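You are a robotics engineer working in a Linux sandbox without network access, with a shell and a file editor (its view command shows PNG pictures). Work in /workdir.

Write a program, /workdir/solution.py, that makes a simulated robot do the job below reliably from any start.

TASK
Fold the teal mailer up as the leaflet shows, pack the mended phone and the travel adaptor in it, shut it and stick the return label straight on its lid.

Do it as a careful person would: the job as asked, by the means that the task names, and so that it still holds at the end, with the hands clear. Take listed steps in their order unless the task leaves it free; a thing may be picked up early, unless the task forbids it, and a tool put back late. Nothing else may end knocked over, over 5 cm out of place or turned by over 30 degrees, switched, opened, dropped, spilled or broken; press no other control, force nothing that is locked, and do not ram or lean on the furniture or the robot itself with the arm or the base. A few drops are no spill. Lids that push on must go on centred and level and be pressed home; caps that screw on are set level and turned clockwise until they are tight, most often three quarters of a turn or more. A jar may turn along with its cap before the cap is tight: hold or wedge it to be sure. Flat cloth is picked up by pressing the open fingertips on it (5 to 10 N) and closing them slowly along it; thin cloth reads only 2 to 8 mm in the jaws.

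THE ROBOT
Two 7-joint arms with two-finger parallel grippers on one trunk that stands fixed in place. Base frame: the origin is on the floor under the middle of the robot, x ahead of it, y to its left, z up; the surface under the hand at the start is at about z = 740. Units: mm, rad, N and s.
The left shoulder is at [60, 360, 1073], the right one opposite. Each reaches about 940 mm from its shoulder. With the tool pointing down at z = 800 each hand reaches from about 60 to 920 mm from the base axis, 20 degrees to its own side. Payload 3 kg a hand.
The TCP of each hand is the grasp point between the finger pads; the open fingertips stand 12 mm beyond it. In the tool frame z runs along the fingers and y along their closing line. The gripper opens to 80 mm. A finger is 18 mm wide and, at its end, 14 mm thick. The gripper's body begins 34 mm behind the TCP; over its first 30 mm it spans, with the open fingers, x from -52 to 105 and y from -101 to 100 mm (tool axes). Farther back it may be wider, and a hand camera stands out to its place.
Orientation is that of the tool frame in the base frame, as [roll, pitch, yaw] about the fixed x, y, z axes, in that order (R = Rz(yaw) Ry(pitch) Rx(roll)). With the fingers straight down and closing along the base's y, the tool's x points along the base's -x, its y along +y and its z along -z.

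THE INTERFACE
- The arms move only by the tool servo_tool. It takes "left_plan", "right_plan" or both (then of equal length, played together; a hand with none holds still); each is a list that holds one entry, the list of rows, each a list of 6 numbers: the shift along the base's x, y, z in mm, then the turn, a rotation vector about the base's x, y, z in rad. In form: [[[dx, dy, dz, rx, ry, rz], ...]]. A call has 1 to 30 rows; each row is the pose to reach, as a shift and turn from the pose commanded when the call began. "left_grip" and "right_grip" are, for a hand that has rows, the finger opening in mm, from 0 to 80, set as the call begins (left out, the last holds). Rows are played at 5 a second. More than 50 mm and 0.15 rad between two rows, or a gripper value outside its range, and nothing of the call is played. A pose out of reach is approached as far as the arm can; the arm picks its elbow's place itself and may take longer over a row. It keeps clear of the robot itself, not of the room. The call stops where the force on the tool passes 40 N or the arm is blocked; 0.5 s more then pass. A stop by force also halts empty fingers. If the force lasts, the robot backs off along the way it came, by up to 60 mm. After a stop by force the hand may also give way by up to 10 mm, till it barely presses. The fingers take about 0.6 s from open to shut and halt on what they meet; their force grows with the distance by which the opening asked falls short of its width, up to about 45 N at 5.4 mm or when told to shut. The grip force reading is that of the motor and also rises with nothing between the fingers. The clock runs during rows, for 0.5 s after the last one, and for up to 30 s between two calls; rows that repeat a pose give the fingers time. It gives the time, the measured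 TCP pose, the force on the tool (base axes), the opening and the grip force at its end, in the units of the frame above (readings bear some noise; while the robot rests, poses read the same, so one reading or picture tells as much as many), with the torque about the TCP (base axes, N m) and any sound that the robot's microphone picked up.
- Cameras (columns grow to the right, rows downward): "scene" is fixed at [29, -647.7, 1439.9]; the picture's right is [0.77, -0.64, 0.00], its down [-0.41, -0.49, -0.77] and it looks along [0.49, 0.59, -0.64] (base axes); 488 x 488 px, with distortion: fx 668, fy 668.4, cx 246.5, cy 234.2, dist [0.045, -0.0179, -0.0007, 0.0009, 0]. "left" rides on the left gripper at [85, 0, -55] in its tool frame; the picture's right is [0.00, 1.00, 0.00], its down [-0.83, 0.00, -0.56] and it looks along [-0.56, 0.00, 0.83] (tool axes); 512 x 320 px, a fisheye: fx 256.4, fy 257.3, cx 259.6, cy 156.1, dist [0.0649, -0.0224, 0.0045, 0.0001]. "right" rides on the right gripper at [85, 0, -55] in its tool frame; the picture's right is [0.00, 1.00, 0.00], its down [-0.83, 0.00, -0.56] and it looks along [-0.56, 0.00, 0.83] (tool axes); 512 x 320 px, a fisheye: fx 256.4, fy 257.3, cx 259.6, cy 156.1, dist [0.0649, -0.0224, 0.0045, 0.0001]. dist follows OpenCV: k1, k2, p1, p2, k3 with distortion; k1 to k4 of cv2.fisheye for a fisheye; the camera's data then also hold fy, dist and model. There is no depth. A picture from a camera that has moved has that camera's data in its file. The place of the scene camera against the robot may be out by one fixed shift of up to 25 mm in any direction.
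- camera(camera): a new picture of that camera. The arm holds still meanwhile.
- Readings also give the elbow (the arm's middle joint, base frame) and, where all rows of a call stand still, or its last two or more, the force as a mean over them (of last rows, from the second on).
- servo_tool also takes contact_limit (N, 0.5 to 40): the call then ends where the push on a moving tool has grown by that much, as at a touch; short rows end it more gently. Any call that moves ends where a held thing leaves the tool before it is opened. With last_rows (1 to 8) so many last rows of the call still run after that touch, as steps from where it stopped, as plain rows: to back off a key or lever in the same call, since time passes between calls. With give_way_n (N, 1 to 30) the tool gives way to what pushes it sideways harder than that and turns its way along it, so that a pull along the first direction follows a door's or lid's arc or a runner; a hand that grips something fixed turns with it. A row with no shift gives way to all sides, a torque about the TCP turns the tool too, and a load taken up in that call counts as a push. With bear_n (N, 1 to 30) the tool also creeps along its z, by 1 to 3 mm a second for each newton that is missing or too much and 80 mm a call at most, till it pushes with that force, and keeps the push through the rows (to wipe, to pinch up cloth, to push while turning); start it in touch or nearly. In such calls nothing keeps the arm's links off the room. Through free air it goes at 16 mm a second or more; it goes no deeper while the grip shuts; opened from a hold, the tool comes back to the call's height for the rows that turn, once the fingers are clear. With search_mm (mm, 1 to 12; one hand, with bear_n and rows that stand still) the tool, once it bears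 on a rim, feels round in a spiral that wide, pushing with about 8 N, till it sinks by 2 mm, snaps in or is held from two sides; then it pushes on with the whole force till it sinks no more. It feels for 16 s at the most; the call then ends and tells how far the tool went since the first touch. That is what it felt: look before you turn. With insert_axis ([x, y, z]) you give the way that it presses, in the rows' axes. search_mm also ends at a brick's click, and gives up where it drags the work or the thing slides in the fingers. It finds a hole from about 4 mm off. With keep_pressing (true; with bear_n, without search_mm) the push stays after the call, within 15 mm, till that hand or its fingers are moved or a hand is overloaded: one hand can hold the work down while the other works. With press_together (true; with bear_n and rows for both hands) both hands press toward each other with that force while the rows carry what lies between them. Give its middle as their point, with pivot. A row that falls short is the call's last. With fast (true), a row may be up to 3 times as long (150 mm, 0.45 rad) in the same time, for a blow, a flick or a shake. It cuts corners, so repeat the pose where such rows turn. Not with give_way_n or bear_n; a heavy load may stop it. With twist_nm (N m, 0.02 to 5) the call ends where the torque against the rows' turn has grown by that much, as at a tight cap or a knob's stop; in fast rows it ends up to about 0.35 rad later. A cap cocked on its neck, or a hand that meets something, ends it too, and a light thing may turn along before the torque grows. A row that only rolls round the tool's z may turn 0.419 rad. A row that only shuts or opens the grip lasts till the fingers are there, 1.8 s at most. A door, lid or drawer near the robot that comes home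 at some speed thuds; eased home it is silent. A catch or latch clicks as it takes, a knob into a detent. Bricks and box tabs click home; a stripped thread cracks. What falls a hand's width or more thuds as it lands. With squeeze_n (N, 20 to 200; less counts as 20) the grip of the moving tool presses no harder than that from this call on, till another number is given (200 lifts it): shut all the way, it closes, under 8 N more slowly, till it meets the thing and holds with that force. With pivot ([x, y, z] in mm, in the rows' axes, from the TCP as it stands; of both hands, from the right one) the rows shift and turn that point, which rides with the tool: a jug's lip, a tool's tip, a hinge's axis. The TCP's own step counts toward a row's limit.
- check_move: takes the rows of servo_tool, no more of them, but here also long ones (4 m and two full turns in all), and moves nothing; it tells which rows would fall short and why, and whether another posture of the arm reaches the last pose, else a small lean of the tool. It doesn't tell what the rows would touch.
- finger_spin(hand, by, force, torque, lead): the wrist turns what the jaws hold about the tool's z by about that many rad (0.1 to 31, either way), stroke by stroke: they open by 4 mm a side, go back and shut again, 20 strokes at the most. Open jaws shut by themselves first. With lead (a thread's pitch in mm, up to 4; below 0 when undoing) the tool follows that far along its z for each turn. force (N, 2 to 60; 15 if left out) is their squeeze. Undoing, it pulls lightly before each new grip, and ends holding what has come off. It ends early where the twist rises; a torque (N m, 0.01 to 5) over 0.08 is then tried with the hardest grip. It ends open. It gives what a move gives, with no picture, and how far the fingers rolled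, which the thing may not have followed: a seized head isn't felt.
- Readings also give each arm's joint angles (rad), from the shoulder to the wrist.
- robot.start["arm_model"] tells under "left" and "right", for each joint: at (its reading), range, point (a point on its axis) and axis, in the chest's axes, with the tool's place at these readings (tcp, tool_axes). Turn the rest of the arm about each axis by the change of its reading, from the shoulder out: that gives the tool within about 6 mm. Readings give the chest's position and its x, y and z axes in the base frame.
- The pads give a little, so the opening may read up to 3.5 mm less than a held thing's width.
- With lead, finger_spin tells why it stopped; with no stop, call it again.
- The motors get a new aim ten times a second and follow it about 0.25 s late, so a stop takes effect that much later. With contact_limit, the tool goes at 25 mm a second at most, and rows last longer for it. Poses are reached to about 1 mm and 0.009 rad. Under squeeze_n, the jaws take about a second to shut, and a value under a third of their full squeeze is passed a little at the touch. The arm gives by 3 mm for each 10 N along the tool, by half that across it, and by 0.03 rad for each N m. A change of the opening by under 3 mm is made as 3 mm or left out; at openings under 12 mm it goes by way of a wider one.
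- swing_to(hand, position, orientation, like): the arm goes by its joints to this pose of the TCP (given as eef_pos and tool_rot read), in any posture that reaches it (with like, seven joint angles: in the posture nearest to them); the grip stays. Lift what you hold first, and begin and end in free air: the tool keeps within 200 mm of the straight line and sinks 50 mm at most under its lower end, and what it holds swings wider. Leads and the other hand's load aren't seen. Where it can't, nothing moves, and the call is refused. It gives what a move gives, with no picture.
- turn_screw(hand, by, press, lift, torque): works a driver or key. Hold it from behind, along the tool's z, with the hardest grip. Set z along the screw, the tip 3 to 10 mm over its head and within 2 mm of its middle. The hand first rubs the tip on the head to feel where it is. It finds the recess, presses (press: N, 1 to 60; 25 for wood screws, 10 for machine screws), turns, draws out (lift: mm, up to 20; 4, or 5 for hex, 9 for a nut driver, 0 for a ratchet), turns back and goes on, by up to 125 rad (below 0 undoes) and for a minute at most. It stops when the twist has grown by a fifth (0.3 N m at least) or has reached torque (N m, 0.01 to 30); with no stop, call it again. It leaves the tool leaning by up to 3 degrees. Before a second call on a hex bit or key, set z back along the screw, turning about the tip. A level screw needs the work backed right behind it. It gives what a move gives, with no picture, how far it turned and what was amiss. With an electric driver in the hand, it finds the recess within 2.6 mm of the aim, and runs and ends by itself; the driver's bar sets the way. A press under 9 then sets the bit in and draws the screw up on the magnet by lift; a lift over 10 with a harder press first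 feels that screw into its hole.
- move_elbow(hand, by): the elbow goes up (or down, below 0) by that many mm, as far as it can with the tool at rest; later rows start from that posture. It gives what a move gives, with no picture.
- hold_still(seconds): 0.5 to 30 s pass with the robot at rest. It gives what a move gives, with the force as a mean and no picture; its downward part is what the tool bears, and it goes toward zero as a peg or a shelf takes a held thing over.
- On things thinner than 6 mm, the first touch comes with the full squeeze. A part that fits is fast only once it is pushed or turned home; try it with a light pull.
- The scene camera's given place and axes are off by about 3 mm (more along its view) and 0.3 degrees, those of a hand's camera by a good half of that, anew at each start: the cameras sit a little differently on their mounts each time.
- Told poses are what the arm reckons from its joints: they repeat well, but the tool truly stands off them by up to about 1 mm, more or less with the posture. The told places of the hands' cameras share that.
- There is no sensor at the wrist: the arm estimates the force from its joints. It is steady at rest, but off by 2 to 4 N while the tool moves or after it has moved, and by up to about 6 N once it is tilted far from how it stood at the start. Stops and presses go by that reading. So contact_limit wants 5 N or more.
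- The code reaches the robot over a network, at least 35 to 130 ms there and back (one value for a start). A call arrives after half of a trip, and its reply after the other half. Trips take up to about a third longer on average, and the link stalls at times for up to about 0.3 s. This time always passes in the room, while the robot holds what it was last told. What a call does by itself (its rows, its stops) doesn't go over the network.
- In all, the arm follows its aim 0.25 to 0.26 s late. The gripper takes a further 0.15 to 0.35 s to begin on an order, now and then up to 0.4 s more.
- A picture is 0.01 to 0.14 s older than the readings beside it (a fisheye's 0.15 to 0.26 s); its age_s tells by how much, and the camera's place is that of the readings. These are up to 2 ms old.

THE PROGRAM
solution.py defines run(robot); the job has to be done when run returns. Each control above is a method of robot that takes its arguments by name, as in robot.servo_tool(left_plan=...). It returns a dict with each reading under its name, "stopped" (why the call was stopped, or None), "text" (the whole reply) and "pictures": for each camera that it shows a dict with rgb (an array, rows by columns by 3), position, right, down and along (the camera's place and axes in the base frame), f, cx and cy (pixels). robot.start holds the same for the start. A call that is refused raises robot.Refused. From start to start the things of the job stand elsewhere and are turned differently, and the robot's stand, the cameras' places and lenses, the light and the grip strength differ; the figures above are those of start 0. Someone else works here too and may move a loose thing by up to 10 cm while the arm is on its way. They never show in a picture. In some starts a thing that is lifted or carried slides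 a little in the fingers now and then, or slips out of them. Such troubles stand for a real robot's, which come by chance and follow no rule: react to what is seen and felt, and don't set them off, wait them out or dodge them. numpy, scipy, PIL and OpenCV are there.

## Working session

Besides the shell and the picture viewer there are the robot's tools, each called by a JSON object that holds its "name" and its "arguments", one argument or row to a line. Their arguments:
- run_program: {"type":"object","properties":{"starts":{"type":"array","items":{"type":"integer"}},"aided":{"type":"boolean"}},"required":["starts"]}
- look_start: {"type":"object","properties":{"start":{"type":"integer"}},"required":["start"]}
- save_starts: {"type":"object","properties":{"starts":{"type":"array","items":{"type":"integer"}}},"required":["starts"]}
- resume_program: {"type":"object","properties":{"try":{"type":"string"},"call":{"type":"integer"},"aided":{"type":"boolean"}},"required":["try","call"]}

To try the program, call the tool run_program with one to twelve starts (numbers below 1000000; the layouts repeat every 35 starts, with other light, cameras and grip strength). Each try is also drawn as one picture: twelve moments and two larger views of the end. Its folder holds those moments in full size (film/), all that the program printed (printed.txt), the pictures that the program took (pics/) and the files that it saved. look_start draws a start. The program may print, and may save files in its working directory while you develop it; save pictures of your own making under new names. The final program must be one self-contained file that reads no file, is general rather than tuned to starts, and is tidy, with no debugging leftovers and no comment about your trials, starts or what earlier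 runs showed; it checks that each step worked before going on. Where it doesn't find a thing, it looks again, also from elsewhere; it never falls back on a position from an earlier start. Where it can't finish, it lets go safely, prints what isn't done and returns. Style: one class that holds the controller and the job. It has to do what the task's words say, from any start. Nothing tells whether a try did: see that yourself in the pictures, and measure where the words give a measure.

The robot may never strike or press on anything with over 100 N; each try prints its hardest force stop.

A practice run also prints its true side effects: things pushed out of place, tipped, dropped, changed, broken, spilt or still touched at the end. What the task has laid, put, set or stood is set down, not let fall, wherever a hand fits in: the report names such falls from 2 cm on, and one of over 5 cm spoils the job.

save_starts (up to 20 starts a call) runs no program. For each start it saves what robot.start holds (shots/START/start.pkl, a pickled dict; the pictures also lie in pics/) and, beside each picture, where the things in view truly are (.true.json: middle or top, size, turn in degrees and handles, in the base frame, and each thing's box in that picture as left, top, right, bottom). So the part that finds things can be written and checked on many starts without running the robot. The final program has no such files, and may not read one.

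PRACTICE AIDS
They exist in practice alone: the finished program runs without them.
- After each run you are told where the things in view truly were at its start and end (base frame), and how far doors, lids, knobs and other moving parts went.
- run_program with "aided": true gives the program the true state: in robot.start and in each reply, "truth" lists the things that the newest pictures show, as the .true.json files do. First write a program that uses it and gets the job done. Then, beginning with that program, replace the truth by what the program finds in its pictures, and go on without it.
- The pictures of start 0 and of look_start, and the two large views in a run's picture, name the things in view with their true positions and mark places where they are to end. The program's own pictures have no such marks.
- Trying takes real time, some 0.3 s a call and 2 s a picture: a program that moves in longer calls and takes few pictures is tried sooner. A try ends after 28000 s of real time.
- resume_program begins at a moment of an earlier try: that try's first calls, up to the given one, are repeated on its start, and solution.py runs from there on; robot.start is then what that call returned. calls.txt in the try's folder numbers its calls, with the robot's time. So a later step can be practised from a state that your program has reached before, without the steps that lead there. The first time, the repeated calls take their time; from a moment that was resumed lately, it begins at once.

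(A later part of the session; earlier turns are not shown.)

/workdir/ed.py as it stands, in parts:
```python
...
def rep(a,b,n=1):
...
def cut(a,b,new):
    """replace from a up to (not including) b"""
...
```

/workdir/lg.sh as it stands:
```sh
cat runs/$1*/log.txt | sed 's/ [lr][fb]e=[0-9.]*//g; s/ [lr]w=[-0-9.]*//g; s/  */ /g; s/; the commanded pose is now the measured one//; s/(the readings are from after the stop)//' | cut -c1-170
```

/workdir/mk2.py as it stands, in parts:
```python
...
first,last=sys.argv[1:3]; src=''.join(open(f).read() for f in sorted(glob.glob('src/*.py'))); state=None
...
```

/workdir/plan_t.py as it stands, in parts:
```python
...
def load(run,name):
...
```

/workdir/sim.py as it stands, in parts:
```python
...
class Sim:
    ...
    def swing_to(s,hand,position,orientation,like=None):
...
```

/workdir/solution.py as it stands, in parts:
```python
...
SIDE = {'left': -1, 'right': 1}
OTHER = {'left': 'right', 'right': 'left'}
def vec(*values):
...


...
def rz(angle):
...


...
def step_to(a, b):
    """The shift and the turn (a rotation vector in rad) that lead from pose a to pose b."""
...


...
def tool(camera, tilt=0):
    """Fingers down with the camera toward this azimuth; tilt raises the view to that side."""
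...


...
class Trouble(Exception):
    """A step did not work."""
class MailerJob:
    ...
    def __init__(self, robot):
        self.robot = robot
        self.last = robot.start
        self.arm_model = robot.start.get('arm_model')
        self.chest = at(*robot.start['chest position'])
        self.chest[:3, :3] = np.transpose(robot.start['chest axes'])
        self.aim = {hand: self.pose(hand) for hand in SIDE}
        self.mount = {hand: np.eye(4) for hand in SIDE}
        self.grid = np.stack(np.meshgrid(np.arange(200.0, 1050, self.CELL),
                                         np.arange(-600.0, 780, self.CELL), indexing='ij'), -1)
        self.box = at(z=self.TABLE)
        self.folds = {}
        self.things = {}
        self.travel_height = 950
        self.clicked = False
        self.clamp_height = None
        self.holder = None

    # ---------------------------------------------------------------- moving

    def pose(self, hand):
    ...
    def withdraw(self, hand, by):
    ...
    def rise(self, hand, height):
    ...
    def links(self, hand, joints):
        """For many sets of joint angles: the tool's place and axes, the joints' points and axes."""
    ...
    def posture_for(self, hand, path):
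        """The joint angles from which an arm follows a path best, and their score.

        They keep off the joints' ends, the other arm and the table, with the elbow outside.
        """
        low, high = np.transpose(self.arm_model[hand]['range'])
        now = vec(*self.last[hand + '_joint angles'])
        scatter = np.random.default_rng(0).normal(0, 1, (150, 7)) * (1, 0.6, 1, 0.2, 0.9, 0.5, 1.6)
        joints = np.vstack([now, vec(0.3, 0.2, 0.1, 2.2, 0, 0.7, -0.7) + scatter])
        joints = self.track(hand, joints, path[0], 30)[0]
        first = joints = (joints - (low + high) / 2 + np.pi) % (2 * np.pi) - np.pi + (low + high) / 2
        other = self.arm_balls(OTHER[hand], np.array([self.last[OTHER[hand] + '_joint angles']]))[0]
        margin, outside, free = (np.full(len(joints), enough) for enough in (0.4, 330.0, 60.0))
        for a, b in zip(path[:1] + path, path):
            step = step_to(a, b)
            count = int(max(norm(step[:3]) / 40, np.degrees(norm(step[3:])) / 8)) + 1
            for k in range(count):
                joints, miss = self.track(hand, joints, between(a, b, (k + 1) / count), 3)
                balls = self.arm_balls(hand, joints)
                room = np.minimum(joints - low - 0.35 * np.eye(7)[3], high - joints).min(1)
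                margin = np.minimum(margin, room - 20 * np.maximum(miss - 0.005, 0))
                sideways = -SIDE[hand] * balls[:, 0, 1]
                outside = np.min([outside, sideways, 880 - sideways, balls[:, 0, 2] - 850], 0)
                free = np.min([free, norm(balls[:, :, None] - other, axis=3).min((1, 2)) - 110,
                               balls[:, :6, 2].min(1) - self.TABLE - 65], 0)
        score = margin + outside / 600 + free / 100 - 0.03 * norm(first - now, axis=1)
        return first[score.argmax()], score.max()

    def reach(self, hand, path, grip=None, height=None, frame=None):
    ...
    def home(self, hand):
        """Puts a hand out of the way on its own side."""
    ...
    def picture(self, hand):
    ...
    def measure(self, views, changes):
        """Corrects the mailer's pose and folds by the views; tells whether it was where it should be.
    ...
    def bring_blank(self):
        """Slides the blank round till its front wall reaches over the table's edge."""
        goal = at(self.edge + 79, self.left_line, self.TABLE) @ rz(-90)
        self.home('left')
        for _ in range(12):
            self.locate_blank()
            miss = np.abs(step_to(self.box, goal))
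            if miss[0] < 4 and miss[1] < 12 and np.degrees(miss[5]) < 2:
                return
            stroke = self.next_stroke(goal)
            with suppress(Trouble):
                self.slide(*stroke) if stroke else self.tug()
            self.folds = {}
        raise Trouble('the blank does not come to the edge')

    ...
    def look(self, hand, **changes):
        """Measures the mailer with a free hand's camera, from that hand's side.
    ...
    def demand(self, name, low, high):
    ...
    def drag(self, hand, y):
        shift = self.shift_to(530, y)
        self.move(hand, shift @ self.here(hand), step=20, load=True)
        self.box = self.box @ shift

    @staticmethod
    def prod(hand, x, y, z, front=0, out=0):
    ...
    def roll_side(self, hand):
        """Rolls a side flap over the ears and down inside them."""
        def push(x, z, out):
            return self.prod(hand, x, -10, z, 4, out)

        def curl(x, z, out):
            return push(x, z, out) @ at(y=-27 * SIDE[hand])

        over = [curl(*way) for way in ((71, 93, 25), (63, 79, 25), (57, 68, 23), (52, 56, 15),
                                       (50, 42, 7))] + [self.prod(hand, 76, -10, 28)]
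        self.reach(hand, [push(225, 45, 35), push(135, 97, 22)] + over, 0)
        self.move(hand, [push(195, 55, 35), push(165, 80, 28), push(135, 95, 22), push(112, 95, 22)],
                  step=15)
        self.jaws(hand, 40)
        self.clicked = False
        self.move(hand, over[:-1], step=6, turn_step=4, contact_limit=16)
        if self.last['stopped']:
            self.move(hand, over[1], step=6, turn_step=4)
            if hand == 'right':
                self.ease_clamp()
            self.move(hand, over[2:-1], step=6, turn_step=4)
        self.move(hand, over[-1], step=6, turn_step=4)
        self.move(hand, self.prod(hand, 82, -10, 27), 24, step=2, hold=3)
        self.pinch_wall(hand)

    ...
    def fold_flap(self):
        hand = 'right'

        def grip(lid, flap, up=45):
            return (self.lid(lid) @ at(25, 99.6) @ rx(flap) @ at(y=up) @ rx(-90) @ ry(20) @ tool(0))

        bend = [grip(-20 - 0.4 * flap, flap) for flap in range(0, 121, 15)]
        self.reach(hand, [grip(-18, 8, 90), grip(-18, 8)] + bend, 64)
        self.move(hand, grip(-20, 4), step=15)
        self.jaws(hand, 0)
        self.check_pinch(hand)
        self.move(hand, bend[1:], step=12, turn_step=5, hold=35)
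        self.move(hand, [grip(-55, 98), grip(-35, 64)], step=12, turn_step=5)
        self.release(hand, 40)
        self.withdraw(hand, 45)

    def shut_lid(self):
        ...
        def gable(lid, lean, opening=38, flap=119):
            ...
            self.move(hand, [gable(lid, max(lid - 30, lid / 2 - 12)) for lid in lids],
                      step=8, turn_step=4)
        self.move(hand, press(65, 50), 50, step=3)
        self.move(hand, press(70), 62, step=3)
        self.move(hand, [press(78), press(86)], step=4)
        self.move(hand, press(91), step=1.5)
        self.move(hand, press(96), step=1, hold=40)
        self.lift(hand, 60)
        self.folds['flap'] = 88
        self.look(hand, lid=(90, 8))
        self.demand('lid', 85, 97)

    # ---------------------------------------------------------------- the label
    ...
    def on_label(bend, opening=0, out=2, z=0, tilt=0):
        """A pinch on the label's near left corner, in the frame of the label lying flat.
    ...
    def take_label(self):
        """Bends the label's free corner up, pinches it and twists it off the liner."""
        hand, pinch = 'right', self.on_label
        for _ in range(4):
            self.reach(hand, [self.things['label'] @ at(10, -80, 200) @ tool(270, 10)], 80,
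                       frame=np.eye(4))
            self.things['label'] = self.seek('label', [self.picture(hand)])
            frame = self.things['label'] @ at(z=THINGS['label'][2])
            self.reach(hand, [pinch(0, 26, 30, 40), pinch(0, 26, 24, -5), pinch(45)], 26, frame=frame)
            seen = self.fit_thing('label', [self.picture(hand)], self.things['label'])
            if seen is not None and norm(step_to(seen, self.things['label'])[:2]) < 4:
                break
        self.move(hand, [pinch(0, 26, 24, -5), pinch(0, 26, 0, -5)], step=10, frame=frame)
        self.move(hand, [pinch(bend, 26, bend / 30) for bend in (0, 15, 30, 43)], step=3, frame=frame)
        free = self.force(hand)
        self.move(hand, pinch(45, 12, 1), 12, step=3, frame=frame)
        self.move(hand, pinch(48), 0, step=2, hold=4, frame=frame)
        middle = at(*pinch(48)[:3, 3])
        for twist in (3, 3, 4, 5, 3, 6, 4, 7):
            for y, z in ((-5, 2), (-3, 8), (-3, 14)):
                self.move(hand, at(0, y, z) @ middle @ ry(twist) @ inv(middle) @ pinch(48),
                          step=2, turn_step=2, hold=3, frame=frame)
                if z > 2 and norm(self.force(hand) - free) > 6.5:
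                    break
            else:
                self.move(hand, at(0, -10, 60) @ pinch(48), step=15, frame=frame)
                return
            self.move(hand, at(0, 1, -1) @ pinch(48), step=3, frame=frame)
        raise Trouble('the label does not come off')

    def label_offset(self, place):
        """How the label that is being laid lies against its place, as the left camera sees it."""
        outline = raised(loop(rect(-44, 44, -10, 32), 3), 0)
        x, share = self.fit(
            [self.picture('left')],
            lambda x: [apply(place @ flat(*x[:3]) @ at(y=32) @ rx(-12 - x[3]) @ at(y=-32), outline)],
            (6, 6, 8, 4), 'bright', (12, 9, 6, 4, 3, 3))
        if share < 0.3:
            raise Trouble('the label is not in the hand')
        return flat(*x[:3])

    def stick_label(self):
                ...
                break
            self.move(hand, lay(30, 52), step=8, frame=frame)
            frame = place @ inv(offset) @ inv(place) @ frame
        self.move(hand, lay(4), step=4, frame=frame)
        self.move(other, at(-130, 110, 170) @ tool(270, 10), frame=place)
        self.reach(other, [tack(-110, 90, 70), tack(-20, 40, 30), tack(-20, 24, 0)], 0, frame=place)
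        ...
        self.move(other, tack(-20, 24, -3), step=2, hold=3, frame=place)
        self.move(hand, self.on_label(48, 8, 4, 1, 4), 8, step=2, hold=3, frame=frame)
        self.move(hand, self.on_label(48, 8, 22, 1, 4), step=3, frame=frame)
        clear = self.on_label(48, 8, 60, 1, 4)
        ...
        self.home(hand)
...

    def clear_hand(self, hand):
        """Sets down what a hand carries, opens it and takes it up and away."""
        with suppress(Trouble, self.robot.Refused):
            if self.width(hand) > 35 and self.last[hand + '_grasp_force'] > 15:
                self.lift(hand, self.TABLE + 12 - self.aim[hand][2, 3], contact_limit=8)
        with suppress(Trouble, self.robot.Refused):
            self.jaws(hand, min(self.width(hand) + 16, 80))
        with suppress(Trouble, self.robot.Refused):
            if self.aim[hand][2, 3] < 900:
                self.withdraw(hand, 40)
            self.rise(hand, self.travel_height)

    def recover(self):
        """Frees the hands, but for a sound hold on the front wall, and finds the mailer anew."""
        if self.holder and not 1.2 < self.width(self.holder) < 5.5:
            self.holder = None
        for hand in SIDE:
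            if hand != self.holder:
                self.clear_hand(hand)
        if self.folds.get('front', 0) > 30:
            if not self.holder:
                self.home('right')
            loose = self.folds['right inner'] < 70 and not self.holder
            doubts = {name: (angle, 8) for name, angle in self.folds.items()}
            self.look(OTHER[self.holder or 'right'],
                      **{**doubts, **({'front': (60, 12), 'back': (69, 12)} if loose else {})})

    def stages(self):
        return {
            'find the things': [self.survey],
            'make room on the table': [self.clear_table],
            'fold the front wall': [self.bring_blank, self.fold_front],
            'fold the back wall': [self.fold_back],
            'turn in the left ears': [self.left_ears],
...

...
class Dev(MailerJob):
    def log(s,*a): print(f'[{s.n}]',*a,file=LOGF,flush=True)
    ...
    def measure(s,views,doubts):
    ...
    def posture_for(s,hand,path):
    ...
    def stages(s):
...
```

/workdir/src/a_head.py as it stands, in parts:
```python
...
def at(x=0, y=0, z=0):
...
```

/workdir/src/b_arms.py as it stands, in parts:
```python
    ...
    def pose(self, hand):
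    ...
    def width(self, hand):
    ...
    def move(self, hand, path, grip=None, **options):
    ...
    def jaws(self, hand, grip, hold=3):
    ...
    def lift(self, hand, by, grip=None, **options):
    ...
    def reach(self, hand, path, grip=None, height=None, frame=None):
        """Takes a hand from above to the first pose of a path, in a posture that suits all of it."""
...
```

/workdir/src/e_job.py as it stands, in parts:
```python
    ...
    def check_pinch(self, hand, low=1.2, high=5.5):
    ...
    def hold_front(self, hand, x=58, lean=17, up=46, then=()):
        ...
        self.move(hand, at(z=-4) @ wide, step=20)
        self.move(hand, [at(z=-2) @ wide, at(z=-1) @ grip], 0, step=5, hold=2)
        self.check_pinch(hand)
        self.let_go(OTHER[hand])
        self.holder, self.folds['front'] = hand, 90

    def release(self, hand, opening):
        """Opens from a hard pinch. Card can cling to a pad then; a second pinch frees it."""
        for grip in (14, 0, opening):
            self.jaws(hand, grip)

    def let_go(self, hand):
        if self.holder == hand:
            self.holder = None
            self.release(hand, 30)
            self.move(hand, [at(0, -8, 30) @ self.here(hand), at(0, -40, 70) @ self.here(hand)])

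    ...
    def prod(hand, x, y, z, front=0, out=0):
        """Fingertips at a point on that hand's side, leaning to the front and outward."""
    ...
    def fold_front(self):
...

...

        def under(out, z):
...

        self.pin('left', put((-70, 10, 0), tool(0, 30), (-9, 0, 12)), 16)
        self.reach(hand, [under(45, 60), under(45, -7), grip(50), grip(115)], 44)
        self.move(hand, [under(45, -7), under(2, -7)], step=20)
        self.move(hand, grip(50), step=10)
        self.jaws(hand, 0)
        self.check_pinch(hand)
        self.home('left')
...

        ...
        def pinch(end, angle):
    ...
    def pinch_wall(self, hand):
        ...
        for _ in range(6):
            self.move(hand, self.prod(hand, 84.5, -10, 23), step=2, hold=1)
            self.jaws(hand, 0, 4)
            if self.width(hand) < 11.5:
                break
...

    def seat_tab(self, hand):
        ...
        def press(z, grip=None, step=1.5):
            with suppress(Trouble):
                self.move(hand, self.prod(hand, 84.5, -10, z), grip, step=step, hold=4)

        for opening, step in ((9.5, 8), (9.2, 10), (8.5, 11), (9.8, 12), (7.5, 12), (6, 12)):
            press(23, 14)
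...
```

```bash
cd /workdir && grep -h "out of reach" runs/123*/log.txt | cut -c1-250; grep -l "out of reach" runs/123*/log.txt; python3 - <<'E'
import pickle,glob
s=pickle.load(open(glob.glob('shots/0/start.pkl')[0],'rb'))
print(s['arm_model']['right'])
E
cat po_t.py | head -40
```

```text
[109] # ["right hand out of reach, approached as far as the arm can: row 4 (row 4: the arm would meet the robot's body; short by 3.0 mm and 0.0 rad)"]
[109] TROUBLE a pose is out of reach ['fold_front:1114', 'move:275', 'go:271']
[480] # ["right hand out of reach, approached as far as the arm can: row 1 (row 1: the arm would meet the robot's body; short by 9.0 mm and 0.0 rad)"]
[480] TROUBLE a pose is out of reach ['take_label:1529', 'move:275', 'go:271']
[501] # ["right hand out of reach, approached as far as the arm can: row 1 (row 1: the arm would meet the robot's body; short by 9.0 mm and 0.0 rad)"]
[501] TROUBLE a pose is out of reach ['take_label:1529', 'move:275', 'go:271']
[522] # ["right hand out of reach, approached as far as the arm can: row 1 (row 1: the arm would meet the robot's body; short by 9.0 mm and 0.0 rad)"]
[522] TROUBLE a pose is out of reach ['take_label:1529', 'move:275', 'go:271']
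[147] # ['right hand out of reach, approached as far as the arm can: row 9 (row 9: the arm is stretched; short by 13.0 mm and 0.07 rad)']
[520] # ['right hand out of reach, approached as far as the arm can: row 3 (row 3: joint 5, 7 at its end (1 is at the shoulder); short by 46.0 mm and 0.035 rad)']
[520] TROUBLE a pose is out of reach ['stick_label:1569', 'reach:375', 'move:275']
runs/123_start0/log.txt
runs/123_start14/log.txt
runs/123_start17/log.txt
runs/123_start22/log.txt
{'at': [0.08901, 0.07819, 0.08674, 2.0464, -0.0082, 1.0177, 0.18047], 'range': [[-2.86234, 2.86234], [-1.72788, 1.72788], [-2.86234, 2.86234], [0.10472, 3.03687], [-2.86234, 2.86234], [-0.57596, 3.12414], [-3.64774, 2.07694]], 'point': [[60.0, -360.0, 0.0], [60.0, -360.0, 0.0], [84.6, -357.8, 315.0], [165.6, -343.4, 308.6], [529.8, -277.9, 176.9], [529.8, -277.9, 176.9], [616.3, -262.2, 69.9]], 'axis': [[0.0, 0.0, 1.0], [-0.0889, 0.996, 0.0], [0.0778, 0.0069, 0.9969], [-0.1746, 0.9846, 0.0068], [0.837, 0.152, -0.5257], [-0.1788, 0.9839, -0.0002], [-0.0004, -0.0003, -1.0]], 'slides': [False, False, False, False, False, False, False], 'tcp': [616.3, -262.3, -30.1], 'tool_axes': [[-1.0, 0.0007, 0.0004], [0.0007, 1.0, -0.0003], [-0.0004, -0.0003, -1.0]]}
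from cal_t import *
for r in ('123_start14','123_start27','123_start22','123_start9','123_start19'):
    d='runs/'+r; j=job(d); m=pickle.load(open(sorted(glob.glob(d+'/see_[45]*_label.pkl')+glob.glob(d+'/see_6*_label.pkl'))[1],'rb')); j.last=m['views'][0][2]
    q=vec(*j.last['right_joint angles']); fr=m['things']['label']@at(z=75.3)
    q2=j.track('right',q[None],fr@j.on_label(0,26,24,-5),10)[0]
    for qq in (q[None],q2):
        P=j.links('right',qq)[2][0]; print(r[4:],qq[0].round(2).tolist(),P[3].round(),P[4].round(),P[6].round())
print(np.array(j.arm_model['right']['range']).T.tolist())
import json
L=[]
for f in glob.glob('shots/*/pics/*true.json')+glob.glob('shots/*/*true.json'):
    s=int(f.split('/')[1])%35
    for t in (lambda x: x if isinstance(x,list) else x.get('things',[]))(json.load(open(f))):
        if t['name']=='return label': L.append((s,*map(int,t['centre'][:2]),int(t['yaw'])))
L=sorted({l[0]:l for l in L}.values(),key=lambda l:l[1]); print(len(L),L[:16]); pickle.dump(L,open('v/labels.pkl','wb'))
```

```bash
cd /workdir && python3 - <<'E'
from ed import *
# 1 release
cut('    def release(self, hand, opening):','    def let_go(self, hand):','''    def release(self, hand, opening):
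        """Opens from a hard pinch. Card can cling to a pad then; a gentle pinch frees it."""
        for grip in (3, 3.4, 2.6, 3.8):
            self.jaws(hand, 14)
            self.jaws(hand, grip)
            if self.width(hand) < 3.6 and self.last[hand + '_grasp_force'] < 15:
                break
        self.jaws(hand, opening)

''')
rep('''        self.check_pinch(hand)
        self.jaws(hand, 44)
''','''        self.check_pinch(hand)
        self.release(hand, 44)
''')
# 2 fold_front
rep('''        self.reach(hand, [under(45, 60), under(45, -7), grip(50), grip(115)], 44)
        self.move(hand, [under(45, -7), under(2, -7)], step=20)
        self.move(hand, grip(50), step=10)
        self.jaws(hand, 0)
''','''        self.reach(hand, [under(30, 60), under(30, -7), grip(50), grip(115)], 44)
        self.move(hand, under(30, -7), step=20, slack=10)
        self.move(hand, under(2, -7), step=20)
        self.move(hand, grip(50), step=10)
        self.jaws(hand, 10)
        self.lift('left', 3)
        self.jaws(hand, 0)
''')
# 3 hold_front
rep('''        self.move(hand, [at(z=-2) @ wide, at(z=-1) @ grip], 0, step=5, hold=2)
''','''        if leaning:
            self.move(hand, [at(z=-2) @ wide, grip], 10, step=5, hold=2)
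            self.aim[hand] = self.pose(hand)
            self.move(hand, at(z=-1) @ grip, 14, step=3, hold=1)
        self.move(hand, at(z=-1) @ grip, 0, step=5, hold=3)
''')
# 4
rep('''            self.move(hand, self.prod(hand, 84.5, -10, 23), step=2, hold=1)
            self.jaws(hand, 0, 4)
''','''            with suppress(Trouble):
                self.move(hand, self.prod(hand, 84.5, -10, 23), step=2, hold=1)
                self.jaws(hand, 0, 4)
''')
E
sed -n '/def hold_front/,/def release/p' src/e_job.py; sh lg.sh 123_start8 | tail -30 | cut -c1-220; python3 cl.py 123_start8 1 2 | head -3; cat cl.py
```

```text
    def hold_front(self, hand, x=58, lean=17, up=46, then=()):
        """Sees to it that this hand, and it alone, pinches the front wall from above."""
        if self.holder == hand:
            return
        leaning = self.folds['front'] < 78
        grip = self.front_grip(hand, x, lean, up, 90 - 2 * leaning)
        wide = at(y=-14 * leaning) @ grip
        self.reach(hand, [at(z=50) @ wide, grip, *then], 66 if leaning else 38)
        self.move(hand, at(z=-4) @ wide, step=20)
        if leaning:
            self.move(hand, [at(z=-2) @ wide, grip], 10, step=5, hold=2)
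            self.aim[hand] = self.pose(hand)
            self.move(hand, at(z=-1) @ grip, 14, step=3, hold=1)
        self.move(hand, at(z=-1) @ grip, 0, step=5, hold=3)
        self.check_pinch(hand)
        self.let_go(OTHER[hand])
        self.holder, self.folds['front'] = hand, 90

    def release(self, hand, opening):
[75] measure True 0.89 [] (-0.6 0.1 -0.6) -> (0.1 -0.2 -0.6)
[85] blank 0.99 (-0.5 -0.3 -0.4) (array([527.6, 88.4]), -75)
[92] measure True 0.91 [] (-0.5 -0.3 -0.4) -> (-0.2 0.6 -0.3)
[102] blank 0.99 (-0.4 -1.6 0.3) (array([477.4, 80.4]), -90)
[102] == fold_front 134 192
[126] measure True 0.99 [0.82, 0.82] (-2.7 1.4 -0.7) -> (-0.6 -0.6 -0.5) front=54/54
[126] == fold_back 175 277
[148] measure True 0.94 [0.45, 0.94, 0.45] (-3.0 -1.0 0.0) -> (-0.2 1.2 -0.2) back=69/69 lid=-1/0
[148] == left_ears 224 403
[175] measure True 0.90 [0.84, 0.82, 0.76] (-0.2 0.2 -0.2) -> (0.0 -0.1 -0.4) left front ear=83/82
[175] == right_ears 291 618
[188] measure True 0.97 [] (0.0 -1.0 0.0) -> (-1.1 -0.2 -0.2)
[215] measure True 0.89 [0.82, 0.81, 0.74] (-0.1 0.8 -0.2) -> (-0.8 -0.2 -0.0) right front ear=83/80 right wing=1/-5
[215] == raise_right 374 843
[228] measure True 0.86 [0.57, 0.86, 0.57] (-1.8 -0.2 -0.0) -> (-1.9 0.3 -0.1) right wing=1/-5
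[228] == clamp_left 402 905
[240] measure True 0.91 [] (-1.9 -0.7 -0.1) -> (-0.2 1.0 0.3)
[253] measure True 0.90 [0.5, 0.5] (-3.2 1.9 1.3) -> (-2.1 -0.4 -0.3) back=91/92 left front ear=83/79
[253] == roll_right 445 995
[262] # ['stopped in row 1 (right hand): the force on the tool passed its limit at 40 N ']
[262] TROUBLE stopped in row 1 (right hand): the force on the tool passed its limit at 40 N  ['roll_right:1315', 'roll_side:1269', 'pinch_wall:1275']
[266] state F=91.1 ro=90.3 rt=65.1 ri=114.8 (-1.1 -1.3 -0.3) l[-74.2 -28. 51.7] F5 w46 r[ 85.8 -10. 23. ] F2 w9
[266] recover
[277] measure False 0.19 [0.0, 0.0, 0.0, 0.19] (-299.0 84.7 -13.3) -> (-299.0 84.7 -13.3) front=92/75 back=91/75 lid=-1/-1 flap=1/1 left front ear=83/79 left back ear=82/
[280] measure False 0.19 [0.0, 0.0, 0.0, 0.19] (-299.0 84.7 -13.3) -> (-299.0 84.7 -13.3) front=92/75 back=91/75 lid=-1/-1 flap=1/1 left front ear=83/79 left back ear=82/
[283] measure False 0.08 [0.0, 0.01, 0.01, 0.08] (-299.0 84.7 -13.3) -> (-299.0 84.7 -13.3) front=92/75 back=91/75 lid=-1/-1 flap=1/1 left front ear=83/79 left back ear=8
[283] recover
[290] measure False 0.12 [0.0, 0.0, 0.0, 0.12] (-319.4 149.4 -15.3) -> (-319.4 149.4 -15.3) front=92/40 back=91/74 lid=-1/0 flap=1/1 left back ear=82/67 left wing=-3/-3 r
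[293] measure False 0.07 [0.0, 0.0, 0.0, 0.07] (-319.4 149.4 -15.3) -> (-319.4 149.4 -15.3) front=92/40 back=91/74 lid=-1/0 flap=1/1 left back ear=82/67 left wing=-3/-3 r
[296] measure False 0.19 [0.0, 0.0, 0.0, 0.19] (-319.4 149.4 -15.3) -> (-319.4 149.4 -15.3) front=92/40 back=91/74 lid=-1/0 flap=1/1 left back ear=82/67 left wing=-3/-3 r
1 servo l [-44.3 261.8 358.5] F [ 2. -1. -1.] w 80.0 look_down:673
1 servo r [ -44.5 -177.6  358.3] F [-1.  1.  0.] w 80.0 look_down:673
"""cl.py run a b : calls"""
import sys,glob,pickle,numpy as np
from scipy.spatial.transform import Rotation as R
np.set_printoptions(precision=1,suppress=True,linewidth=200)
d=glob.glob(f'runs/*{sys.argv[1]}*')[0]; a,b=int(sys.argv[2]),int(sys.argv[3])
for n,name,hs,where in pickle.load(open(d+'/calls.pkl','rb')):
    if a<=n<=b:
        for h,(box,p,r,f,w) in hs.items():
            M=R.from_euler('xyz',r).as_matrix(); tip=np.array(p)+M[:,2]*12
            q=np.linalg.inv(box)@np.r_[tip,1]
            print(n,name[:5],h[0],q[:3].round(1),'F',(box[:3,:3].T@f).round(0),'w',w,where[-1] if where else '')
```

```bash
cd /workdir && python3 - <<'E'
from ed import *
cut('    def clear_hand(self, hand):','    def stages(self):','''    def clear_hand(self, hand):
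        """Sets down what a hand carries, opens it and takes it up and away."""
        with suppress(Trouble, self.robot.Refused):
            if self.holder == hand:
                self.let_go(hand)
            elif self.width(hand) > 35 and self.last[hand + '_grasp_force'] > 15:
                self.lift(hand, self.TABLE + 12 - self.aim[hand][2, 3], contact_limit=8)
        with suppress(Trouble, self.robot.Refused):
            self.jaws(hand, np.clip(self.width(hand) + 16, 50, 80))
        with suppress(Trouble, self.robot.Refused):
            if self.aim[hand][2, 3] < 900:
                self.withdraw(hand, 60)
            self.rise(hand, self.travel_height)

    def free_hands(self, keep=()):
        for hand in sorted(('right', 'left'), key=lambda hand: hand == self.holder):
            if hand not in keep:
                self.clear_hand(hand)

    def recover(self):
        """Frees the hands, but for a sound hold on the mailer or label, and finds the mailer anew."""
        if self.holder and not 1.2 < self.width(self.holder) < 5.5:
            self.holder = None
        self.free_hands(keep=(self.holder, self.label_hand))
        if self.folds.get('front', 0) > 30:
            if not self.holder:
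                self.home('right')
            loose = self.folds['right inner'] < 80 and not self.holder
            doubts = {name: (angle, 10) for name, angle in self.folds.items()}
            self.look(OTHER[self.holder or 'right'],
                      **{**doubts, **({'front': (60, 12), 'back': (69, 12)} if loose else {})})

''')
rep('''                for hand in SIDE:
                    self.clear_hand(hand)
                print(''','''                self.free_hands()
                print(''')
rep('''        self.holder = None

    # ---------------------------------------------------------------- moving''','''        self.holder = None
        self.label_hand = None

    # ---------------------------------------------------------------- moving''')
rep('''        hand, pinch = 'right', self.on_label
        for _ in range(4):''','''        hand, pinch = 'right', self.on_label
        if self.label_hand:
            return
        for _ in range(4):''')
rep('''                self.move(hand, at(0, -10, 60) @ pinch(48), step=15, frame=frame)
                return''','''                self.label_hand = hand
                self.move(hand, at(0, -10, 60) @ pinch(48), step=15, frame=frame)
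                return''')
rep('''        if share < 0.3:
            raise Trouble('the label is not in the hand')''','''        if share < 0.3:
            self.label_hand = None
            raise Trouble('the label is not in the hand')''')
rep('''        self.move(hand, self.on_label(48, 8, 4, 1, 4), 8, step=2, hold=3, frame=frame)
''','''        self.label_hand = None
        self.move(hand, self.on_label(48, 8, 4, 1, 4), 8, step=2, hold=3, frame=frame)
''')
# 5
rep('''        self.box = self.box @ shift
        self.look(other, back=(69, 10), lid=(0, 8))''','''        self.box = self.box @ shift
        self.travel_height = 1030
        self.look(other, back=(69, 10), lid=(0, 8))''')
# 6
rep('''        self.home('left')
        for lids in ((10, 20, 30), (40, 50), (56, 62)):
            self.move(hand, [gable(lid, max(lid - 30, lid / 2 - 12)) for lid in lids],
                      step=8, turn_step=4)
''','''        self.reach('left', [at(-150, -20, 200) @ tool(180, -5)], 80)
        self.folds['flap'] = 119
        for lids in ((10, 20, 30), (40, 50), (56, 62), (62,)):
            self.move(hand, [gable(lid, max(lid - 30, lid / 2 - 12)) for lid in lids],
                      step=8, turn_step=4)
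            self.folds['lid'] = lids[-1]
            self.measure([self.picture('left')], {'lid': (lids[-1], 6), 'flap': (119, 6)})
        self.home('left')
''')
rep('''        self.folds['flap'] = 88
        self.look(hand, lid=(90, 8))
        self.demand('lid', 85, 97)
''','''        self.folds.update(lid=30, flap=88)
        self.look(hand, lid=(90, 8))
        self.demand('lid', 85, 97)
        self.travel_height = 950
''')
# 8
rep('''        self.move(hand, over[-1], step=6, turn_step=4)
''','''        self.folds.update({hand + ' outer': 52, hand + ' top': 35, hand + ' inner': 65})
        self.move(hand, over[-1], step=6, turn_step=4)
''')
rep('''        self.move(hand, [grip(-55, 98), grip(-35, 64)], step=12, turn_step=5)
''','''        self.folds['flap'] = 72
        self.move(hand, [grip(-55, 98), grip(-35, 64)], step=12, turn_step=5)
''')
# postures: ranked list
rep('''        return first[score.argmax()], score.max()
''','''        self.cands = first, score
        return first[score.argmax()], score.max()
''')
E
cat > exp.py <<'E'
def experiment(s):
    hand='right'; W=np.eye(4)
    s.reach('left',[at(500,450,1050)@tool(180)],frame=W)
    for n,x,y,yaw in [(0, 414, -383, -66), (4, 418, -293, -128), (31, 439, -282, -62), (13, 440, -259, -101), (10, 452, -420, -63), (14, 458, -390, -90), (27, 460, -287, -88), (17, 475, -165, -80), (21, 478, -394, -60)]:
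        fr=at(x,y,740+75.3)@rz(yaw); p=s.on_label
        path=list(fr@np.array([p(0,26,30,40),p(0,26,24,-5),p(45)])); top=at(z=1000-path[0][2,3])@path[0]
        s.posture_for(hand,[top]+path); Q,S=s.cands; picks=[]
        for i in np.argsort(-S):
            if S[i]>-0.3 and all(norm(Q[i]-Q[k])>1.3 for k in picks): picks.append(i)
        for i in picks[:5]:
            try: s.last=s.robot.swing_to(hand=hand,position=top[:3,3].tolist(),like=Q[i].tolist(),orientation=Rotation.from_matrix(top[:3,:3]).as_euler('xyz').tolist())
            except s.robot.Refused: continue
            s.aim[hand]=s.pose(hand); q=vec(*s.last['right_joint angles'])
            r=s.robot.r.check_move(right_plan=[[step_to(s.aim[hand],P).tolist() for P in path]])
            s.log('L',n,round(S[i],2),Q[i],q,r['text'][:200].replace('\n',' '))
E
python3 mk2.py experiment experiment && cat exp.py >> solution.py
```

```text
(no output)
```

{"name": "run_program", "arguments": {
  "starts": [34],
  "aided": true
}}

```text
start 34: the program ran to its end; ended at 161 s after 85 calls; force stops 0; side effects: none; picture: runs/127_start34/film.png
truly, at the start (base frame, mm): teal mailer middle [553.0, 53.0, 741.0], turned -116.0 degrees; mended phone middle [717.0, 467.0, 748.0], turned 159.0 degrees; teal mailer inside top [557.0, 51.0, 743.0], turned -116.0 degrees; travel adaptor middle [838.0, 291.0, 751.0], turned 175.0 degrees; return label middle [775.0, -127.0, 815.0], turned -128.0 degrees; teal mailer right outer wall middle [500.0, -55.0, 741.0], turned to -0.0 degrees (shut 90.0, open 0.0); teal mailer right wall top middle [485.0, -86.0, 741.0], turned to -0.0 degrees (shut 90.0, open 0.0); teal mailer right inner wall middle [470.0, -117.0, 741.0], turned to -0.0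 degrees (shut 90.0, open 0.0); teal mailer right front ear middle [433.0, -8.0, 741.0], turned to -0.0 degrees (shut 90.0, open 0.0); teal mailer right back ear middle [579.0, -79.0, 741.0], turned to 0.0 degrees (shut 90.0, open 0.0); teal mailer front wall middle [479.0, 89.0, 741.0], turned to 0.0 degrees (shut 90.0, open 0.0); teal mailer back wall middle [628.0, 17.0, 741.0], turned to -0.0 degrees (shut 90.0, open 0.0); teal mailer right lid wing middle [657.0, -109.0, 741.0], turned to 0.0 degrees (shut 90.0, open 0.0); teal mailer lid middle [701.0, -19.0, 741.0], turned to -0.0 degrees (shut 90.0, open 0.0); teal mailer left front ear middle [527.0, 186.0, 741.0], turned to -0.0 degrees (shut 90.0, open 0.0); teal mailer left outer wall middle [606.0, 161.0, 741.0], turned to -0.0 degrees (shut 90.0, open 0.0)
truly, at the end (base frame, mm): teal mailer middle [553.0, 53.0, 741.0], turned -116.0 degrees; mended phone middle [717.0, 467.0, 748.0], turned 159.0 degrees; teal mailer inside top [557.0, 51.0, 743.0], turned -116.0 degrees; travel adaptor middle [838.0, 291.0, 751.0], turned 175.0 degrees; return label middle [775.0, -127.0, 815.0], turned -128.0 degrees; laptop disk middle [618.0, -525.0, 797.0], turned 0.0 degrees; drive stand middle [618.0, -525.0, 754.0], turned 0.0 degrees; teal mailer right inner wall middle [470.0, -117.0, 741.0], turned to -0.0 degrees (shut 90.0, open 0.0); red power lead middle [607.0, -630.0, 743.0]; teal mailer right wall top middle [485.0, -86.0, 741.0], turned to -0.0 degrees (shut 90.0, open 0.0); teal mailer left inner wall middle [636.0, 223.0, 741.0], turned to -0.0 degrees (shut 90.0, open 0.0); teal mailer left front ear middle [527.0, 186.0, 741.0], turned to -0.0 degrees (shut 90.0, open 0.0); teal mailer left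 wall top middle [621.0, 192.0, 741.0], turned to -0.0 degrees (shut 90.0, open 0.0); teal mailer right outer wall middle [500.0, -55.0, 741.0], turned to -0.0 degrees (shut 90.0, open 0.0); teal mailer left outer wall middle [606.0, 161.0, 741.0], turned to -0.0 degrees (shut 90.0, open 0.0); teal mailer right back ear middle [579.0, -79.0, 741.0], turned to 0.0 degrees (shut 90.0, open 0.0)
truly, parts that move: teal mailer right outer wall turns from 90 (shut) to 0 (open) degrees: -0 at the start, -0 to -0 on the way, -0 at the end; teal mailer right wall top turns from 90 (shut) to 0 (open) degrees: -0 at the start, -0 to -0 on the way, -0 at the end; teal mailer right inner wall turns from 90 (shut) to 0 (open) degrees: -0 at the start, -0 to -0 on the way, -0 at the end; teal mailer right front ear turns from 90 (shut) to 0 (open) degrees: -0 at the start, -0 to -0 on the way, -0 at the end; teal mailer right back ear turns from 90 (shut) to 0 (open) degrees: 0 at the start, 0 to 0 on the way, 0 at the end; teal mailer front wall turns from 90 (shut) to 0 (open) degrees: 0 at the start, 0 to 0 on the way, 0 at the end; teal mailer back wall turns from 90 (shut) to 0 (open) degrees: -0 at the start, -0 to -0 on the way, -0 at the end; teal mailer right lid wing turns from 90 (shut) to 0 (open) degrees: 0 at the start, 0 to 0 on the way, 0 at the end
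The mailer is folded, packed, shut and labelled.
```

```bash
cd /workdir && grep "\] L " runs/127_start34/log.txt | cut -c1-260
```

```text
[3] L 0 1.11 [ 0.6 -0.8 -0.7  2.8  2.7 -0.3  1.4] [ 0.5 -0.8 -0.7  2.8  2.8 -0.3  1.4] right hand would fall short: row 1, 2, 3 (row 1: the arm would meet the robot's body; short by 66.0 mm and 0.0 rad; another posture of the arm reaches the last pose)
[4] L 0 0.7 [ 0.2 -0.6 -0.8  2.9 -2.7 -0.3  0.3] [ 0.2 -0.6 -0.7  2.9 -2.6 -0.4  0.2] right hand would fall short: row 1, 2, 3 (row 1: the arm would meet the robot's body; short by 66.0 mm and 0.0 rad; another posture of the arm reaches the last pose)
[5] L 0 0.66 [ 0.2 -1.5 -1.3  3.3 -1.3  0.7 -1.7] [-0.2 -0.5 -0.5  3.  -2.2 -0.5 -0.4] right hand would fall short: row 1, 2, 3 (row 1: the arm would meet the robot's body; short by 66.0 mm and 0.0 rad; another posture of the arm reaches the last pose)
[6] L 0 0.6 [-2.9  1.4  1.9  3.3 -1.2  0.6 -1.7] [-0.2 -0.5 -0.5  3.  -2.2 -0.5 -0.4] right hand would fall short: row 1, 2, 3 (row 1: the arm would meet the robot's body; short by 66.0 mm and 0.0 rad; another posture of the arm reaches the last pose)
[7] L 0 0.52 [ 0.  -1.2 -0.4  3.4  0.1  0.4 -2.4] [-0.1 -0.5 -0.6  2.9 -2.3 -0.4 -0.3] right hand would fall short: row 1, 2, 3 (row 1: the arm would meet the robot's body; short by 67.0 mm and 0.0 rad; another posture of the arm reaches the last pose)
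[8] L 4 1.22 [ 1.6 -0.8 -0.9  2.8 -1.4  1.4  0.6] [ 1.6 -0.9 -0.9  2.8 -1.4  1.5  0.6] every row is in reach
[9] L 4 1.19 [ 0.3 -0.6  0.3  2.9 -0.9  0.7  0.3] [ 0.3 -0.6  0.3  2.9 -0.9  0.7  0.3] every row is in reach
[10] L 4 1.18 [-1.6  0.8  2.3  2.8 -1.4  1.4  0.6] [-1.6  0.9  2.2  2.8 -1.4  1.4  0.6] every row is in reach
[11] L 4 0.77 [-1.   1.7  2.   2.8 -1.8  2.4  0.6] [-1.1  1.7  2.   2.8 -1.8  2.3  0.6] every row is in reach
[12] L 4 0.73 [-0.2 -0.8  1.   3.  -0.1  0.5 -0.2] [-0.2 -0.8  0.9  3.  -0.1  0.5 -0.2] every row is in reach
[13] L 31 0.93 [ 0.3 -0.6 -0.5  2.9 -2.2 -0.2  0. ] [ 0.3 -0.6 -0.5  2.9 -2.3 -0.2  0.1] right hand would fall short: row 1, 2, 3 (row 1: the arm would meet the robot's body; short by 45.0 mm and 0.0 rad; another posture of the arm reaches the last pose)
[14] L 31 0.84 [ 0.8 -0.7 -0.3  2.9  2.3 -0.2  2.3] [ 0.7 -0.7 -0.3  2.9  2.5 -0.2  2.1] every row is in reach
[15] L 31 0.76 [ 0.7 -1.1 -1.1  3.1 -1.5  0.4 -1. ] [ 0.2 -0.5 -0.4  3.  -1.9 -0.3 -0.3] right hand would fall short: row 1, 2, 3 (row 1: the arm would meet the robot's body; short by 45.0 mm and 0.0 rad; another posture of the arm reaches the last pose)
[16] L 31 0.7 [-2.3  1.5  1.8  3.2 -1.7  0.8 -1. ] [-2.8  0.6  2.6  2.9 -2.2 -0.2 -0. ] right hand would fall short: row 1, 2, 3 (row 1: the arm would meet the robot's body; short by 44.0 mm and 0.0 rad; another posture of the arm reaches the last pose)
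[17] L 31 0.58 [-0.3 -1.1  0.8  3.2  1.7  0.7 -2.9] [ 0.9 -0.7 -0.4  3.   1.9 -0.3 -3.5] every row is in reach
[18] L 13 1.02 [ 0.3 -0.6  0.2  3.  -1.1  0.3  0.1] [ 0.3 -0.6  0.2  3.  -1.1  0.3  0.1] every row is in reach
[19] L 13 0.98 [ 1.3 -0.9 -0.9  3.  -1.6  1.1  0.2] [ 1.3 -0.9 -0.8  3.  -1.6  1.   0.2] every row is in reach
[20] L 13 0.9 [-0.6 -0.8  1.   2.6 -2.5 -0.4  1.7] [-0.7 -0.8  1.   2.6 -2.4 -0.4  1.6] every row is in reach
[21] L 13 0.83 [-0.2 -0.4  1.1  2.7  2.3 -0.4 -2.9] [-0.3 -0.4  1.1  2.7  2.4 -0.4 -2.9] every row is in reach
[22] L 10 1.13 [ 0.7 -0.8 -1.   2.7  2.7 -0.4  1.2] [ 0.7 -0.8 -1.   2.7  2.7 -0.4  1.2] every row is in reach
[23] L 10 0.87 [ 0.2 -0.4 -0.9  2.8 -2.2 -0.5 -0.4] [ 0.2 -0.4 -1.   2.8 -2.3 -0.5 -0.4] every row is in reach
[24] L 10 0.81 [ 0.3 -1.  -1.1  3.2 -0.7  0.3 -2. ] [ 0.  -0.3 -0.8  2.8 -2.1 -0.5 -0.5] every row is in reach
[25] L 10 0.76 [ 0.1 -0.9 -0.3  3.2  0.7  0.3 -2.9] [ 0.  -0.3 -0.8  2.8 -2.1 -0.5 -0.5] every row is in reach
[26] L 10 0.75 [-2.7  1.2  1.9  3.1 -1.1  0.5 -1.8] [-0.1 -0.3 -0.7  2.8 -2.1 -0.6 -0.6] every row is in reach
[27] L 14 1.12 [-0.1 -0.6 -0.3  3.  -1.8 -0.1 -0.1] [-0.1 -0.6 -0.3  3.  -1.7 -0.1 -0.2] right hand would fall short: row 1, 2, 3 (row 1: the arm would meet the robot's body; short by 11.0 mm and 0.0 rad; another posture of the arm reaches the last pose)
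[28] L 14 0.91 [ 0.6 -1.  -1.   3.1 -1.7  0.5 -0.5] [-0.1 -0.5 -0.2  2.9 -2.2 -0.1  0.4] right hand would fall short: row 2, 3 (row 2: the arm would meet the robot's body; short by 44.0 mm and 0.0 rad; another posture of the arm reaches the last pose)
[29] L 14 0.81 [-0.1 -0.5 -0.1  2.8 -2.7 -0.2  1. ] [-0.1 -0.5 -0.1  2.8 -2.5 -0.2  0.8] right hand would fall short: row 2, 3 (row 2: the arm would meet the robot's body; short by 44.0 mm and 0.0 rad; another posture of the arm reaches the last pose)
[30] L 14 0.73 [-2.3  1.5  1.9  3.1 -1.9  1.1 -0.6] [-0.1 -0.5 -0.1  2.8 -2.4 -0.1  0.6] right hand would fall short: row 2, 3 (row 2: the arm would meet the robot's body; short by 44.0 mm and 0.0 rad; another posture of the arm reaches the last pose)
[31] L 27 1.21 [-0.3 -0.5  0.5  2.7 -2.5 -0.2  1.1] [-0.3 -0.6  0.5  2.8 -2.3 -0.2  0.9] every row is in reach
[32] L 27 1.11 [ 0.3 -0.6 -0.2  3.  -1.6  0.2 -0. ] [ 0.3 -0.6 -0.2  3.  -1.6  0.2 -0. ] every row is in reach
[33] L 17 1.32 [ 1.5 -0.7 -0.9  2.8 -1.7  0.7  0.1] [ 1.4 -0.6 -0.9  2.8 -1.7  0.6  0.1] every row is in reach
[34] L 17 1.31 [ 0.1 -0.4  0.3  2.8 -1.4  0.   0.1] [ 0.1 -0.4  0.3  2.8 -1.4  0.   0.1] every row is in reach
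[35] L 17 1.28 [-0.5 -0.5  0.9  2.6 -2.1 -0.2  0.9] [-0.5 -0.6  0.9  2.6 -2.  -0.3  0.8] every row is in reach
[36] L 17 1.21 [-1.5  0.9  2.1  2.8 -1.8  0.9  0.1] [-1.5  0.9  2.1  2.8 -1.8  0.9  0.1] every row is in reach
[37] L 17 0.83 [-0.5 -1.3  1.4  2.8  1.7  0.7 -2.1] [-0.5 -1.2  1.4  2.8  1.7  0.6 -2.1] every row is in reach
[38] L 21 1.21 [ 0.9 -0.8 -1.   2.6  2.6 -0.4  1.4] [ 0.9 -0.8 -1.   2.6  2.6 -0.4  1.3] every row is in reach
[39] L 21 0.98 [ 0.5 -0.4 -1.1  2.7 -2.4 -0.4 -0.2] [ 0.5 -0.4 -1.1  2.7 -2.3 -0.4 -0.3] every row is in reach
[40] L 21 0.85 [-2.8  0.3  2.2  2.7 -2.1 -0.5 -0.5] [-2.8  0.3  2.2  2.7 -2.2 -0.5 -0.4] every row is in reach
```

```bash
cd /workdir && cat > exp.py <<'E'
def experiment(s):
    hand='right'; W=np.eye(4)
    s.reach('left',[at(500,450,1050)@tool(180)],frame=W)
    rng=np.random.default_rng(1)
    def show(q):
        P=s.links(hand,q[None])[2][0]; return np.round(q,2).tolist(),P[3].round(),P[4].round(),P[6].round()
    for n,x,y,yaw in [(0, 414, -383, -66), (14, 458, -390, -90),(31, 439, -282, -62)]:
        fr=at(x,y,740+75.3)@rz(yaw); p=s.on_label
        low=fr@p(0,26,24,-5); rest=list(fr@np.array([p(45),at(z=14)@p(48),at(0,-10,60)@p(48),at(0,-10,150)@p(48)]))
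        s.posture_for(hand,[low]); Q,S=s.cands; picks=[]
        for i in np.argsort(-S):
            if S[i]>-0.3 and all(norm(Q[i]-Q[k])>1.0 for k in picks): picks.append(i)
        for i in picks[:8]:
            try: s.last=s.robot.swing_to(hand=hand,position=low[:3,3].tolist(),like=Q[i].tolist(),orientation=Rotation.from_matrix(low[:3,:3]).as_euler('xyz').tolist())
            except s.robot.Refused: continue
            s.aim[hand]=s.pose(hand); q=vec(*s.last['right_joint angles'])
            r=s.robot.r.check_move(right_plan=[[step_to(s.aim[hand],P).tolist() for P in rest]])
            s.log('L',n,round(S[i],2),Q[i],*show(q),r['text'][27:100].replace('\n',' '))
E
python3 mk2.py experiment experiment && cat exp.py >> solution.py
```

```text
(no output)
```

{"name": "run_program", "arguments": {
  "starts": [34],
  "aided": true
}}

```text
start 34: the program ran to its end; ended at 123 s after 46 calls; force stops 1, the hardest at 86 N; side effects: none; picture: runs/128_start34/film.png
truly, at the start (base frame, mm): teal mailer middle [553.0, 53.0, 741.0], turned -116.0 degrees; mended phone middle [717.0, 467.0, 748.0], turned 159.0 degrees; teal mailer inside top [557.0, 51.0, 743.0], turned -116.0 degrees; travel adaptor middle [838.0, 291.0, 751.0], turned 175.0 degrees; return label middle [775.0, -127.0, 815.0], turned -128.0 degrees; teal mailer right outer wall middle [500.0, -55.0, 741.0], turned to -0.0 degrees (shut 90.0, open 0.0); teal mailer right wall top middle [485.0, -86.0, 741.0], turned to -0.0 degrees (shut 90.0, open 0.0); teal mailer right inner wall middle [470.0, -117.0, 741.0], turned to -0.0 degrees (shut 90.0, open 0.0); teal mailer right front ear middle [433.0, -8.0, 741.0], turned to -0.0 degrees (shut 90.0, open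 0.0); teal mailer right back ear middle [579.0, -79.0, 741.0], turned to 0.0 degrees (shut 90.0, open 0.0); teal mailer front wall middle [479.0, 89.0, 741.0], turned to 0.0 degrees (shut 90.0, open 0.0); teal mailer back wall middle [628.0, 17.0, 741.0], turned to -0.0 degrees (shut 90.0, open 0.0); teal mailer right lid wing middle [657.0, -109.0, 741.0], turned to 0.0 degrees (shut 90.0, open 0.0); teal mailer lid middle [701.0, -19.0, 741.0], turned to -0.0 degrees (shut 90.0, open 0.0); teal mailer left front ear middle [527.0, 186.0, 741.0], turned to -0.0 degrees (shut 90.0, open 0.0); teal mailer left outer wall middle [606.0, 161.0, 741.0], turned to -0.0 degrees (shut 90.0, open 0.0)
truly, at the end (base frame, mm): teal mailer middle [553.0, 53.0, 741.0], turned -116.0 degrees; mended phone middle [717.0, 467.0, 748.0], turned 159.0 degrees; teal mailer inside top [557.0, 51.0, 743.0], turned -116.0 degrees; travel adaptor middle [838.0, 291.0, 751.0], turned 175.0 degrees; return label middle [775.0, -127.0, 815.0], turned -128.0 degrees; teal mailer right inner wall middle [470.0, -117.0, 741.0], turned to -0.0 degrees (shut 90.0, open 0.0); teal mailer right wall top middle [485.0, -86.0, 741.0], turned to -0.0 degrees (shut 90.0, open 0.0); teal mailer right outer wall middle [500.0, -55.0, 741.0], turned to -0.0 degrees (shut 90.0, open 0.0); teal mailer right front ear middle [433.0, -8.0, 741.0], turned to -0.0 degrees (shut 90.0, open 0.0); teal mailer right back ear middle [579.0, -79.0, 741.0], turned to 0.0 degrees (shut 90.0, open 0.0); teal mailer right lid wing middle [657.0, -109.0, 741.0], turned to 0.0 degrees (shut 90.0, open 0.0); laptop disk middle [618.0, -525.0, 797.0], turned 0.0 degrees; drive stand middle [618.0, -525.0, 754.0], turned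 0.0 degrees; teal mailer front wall middle [479.0, 89.0, 741.0], turned to 0.0 degrees (shut 90.0, open 0.0); teal mailer back wall middle [628.0, 17.0, 741.0], turned to -0.0 degrees (shut 90.0, open 0.0); teal mailer left inner wall middle [636.0, 223.0, 741.0], turned to -0.0 degrees (shut 90.0, open 0.0)
truly, parts that move: teal mailer right outer wall turns from 90 (shut) to 0 (open) degrees: -0 at the start, -0 to -0 on the way, -0 at the end; teal mailer right wall top turns from 90 (shut) to 0 (open) degrees: -0 at the start, -0 to -0 on the way, -0 at the end; teal mailer right inner wall turns from 90 (shut) to 0 (open) degrees: -0 at the start, -0 to -0 on the way, -0 at the end; teal mailer right front ear turns from 90 (shut) to 0 (open) degrees: -0 at the start, -0 to -0 on the way, -0 at the end; teal mailer right back ear turns from 90 (shut) to 0 (open) degrees: 0 at the start, 0 to 0 on the way, 0 at the end; teal mailer front wall turns from 90 (shut) to 0 (open) degrees: 0 at the start, 0 to 0 on the way, 0 at the end; teal mailer back wall turns from 90 (shut) to 0 (open) degrees: -0 at the start, -0 to -0 on the way, -0 at the end; teal mailer right lid wing turns from 90 (shut) to 0 (open) degrees: 0 at the start, 0 to 0 on the way, 0 at the end
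The mailer is folded, packed, shut and labelled.
```

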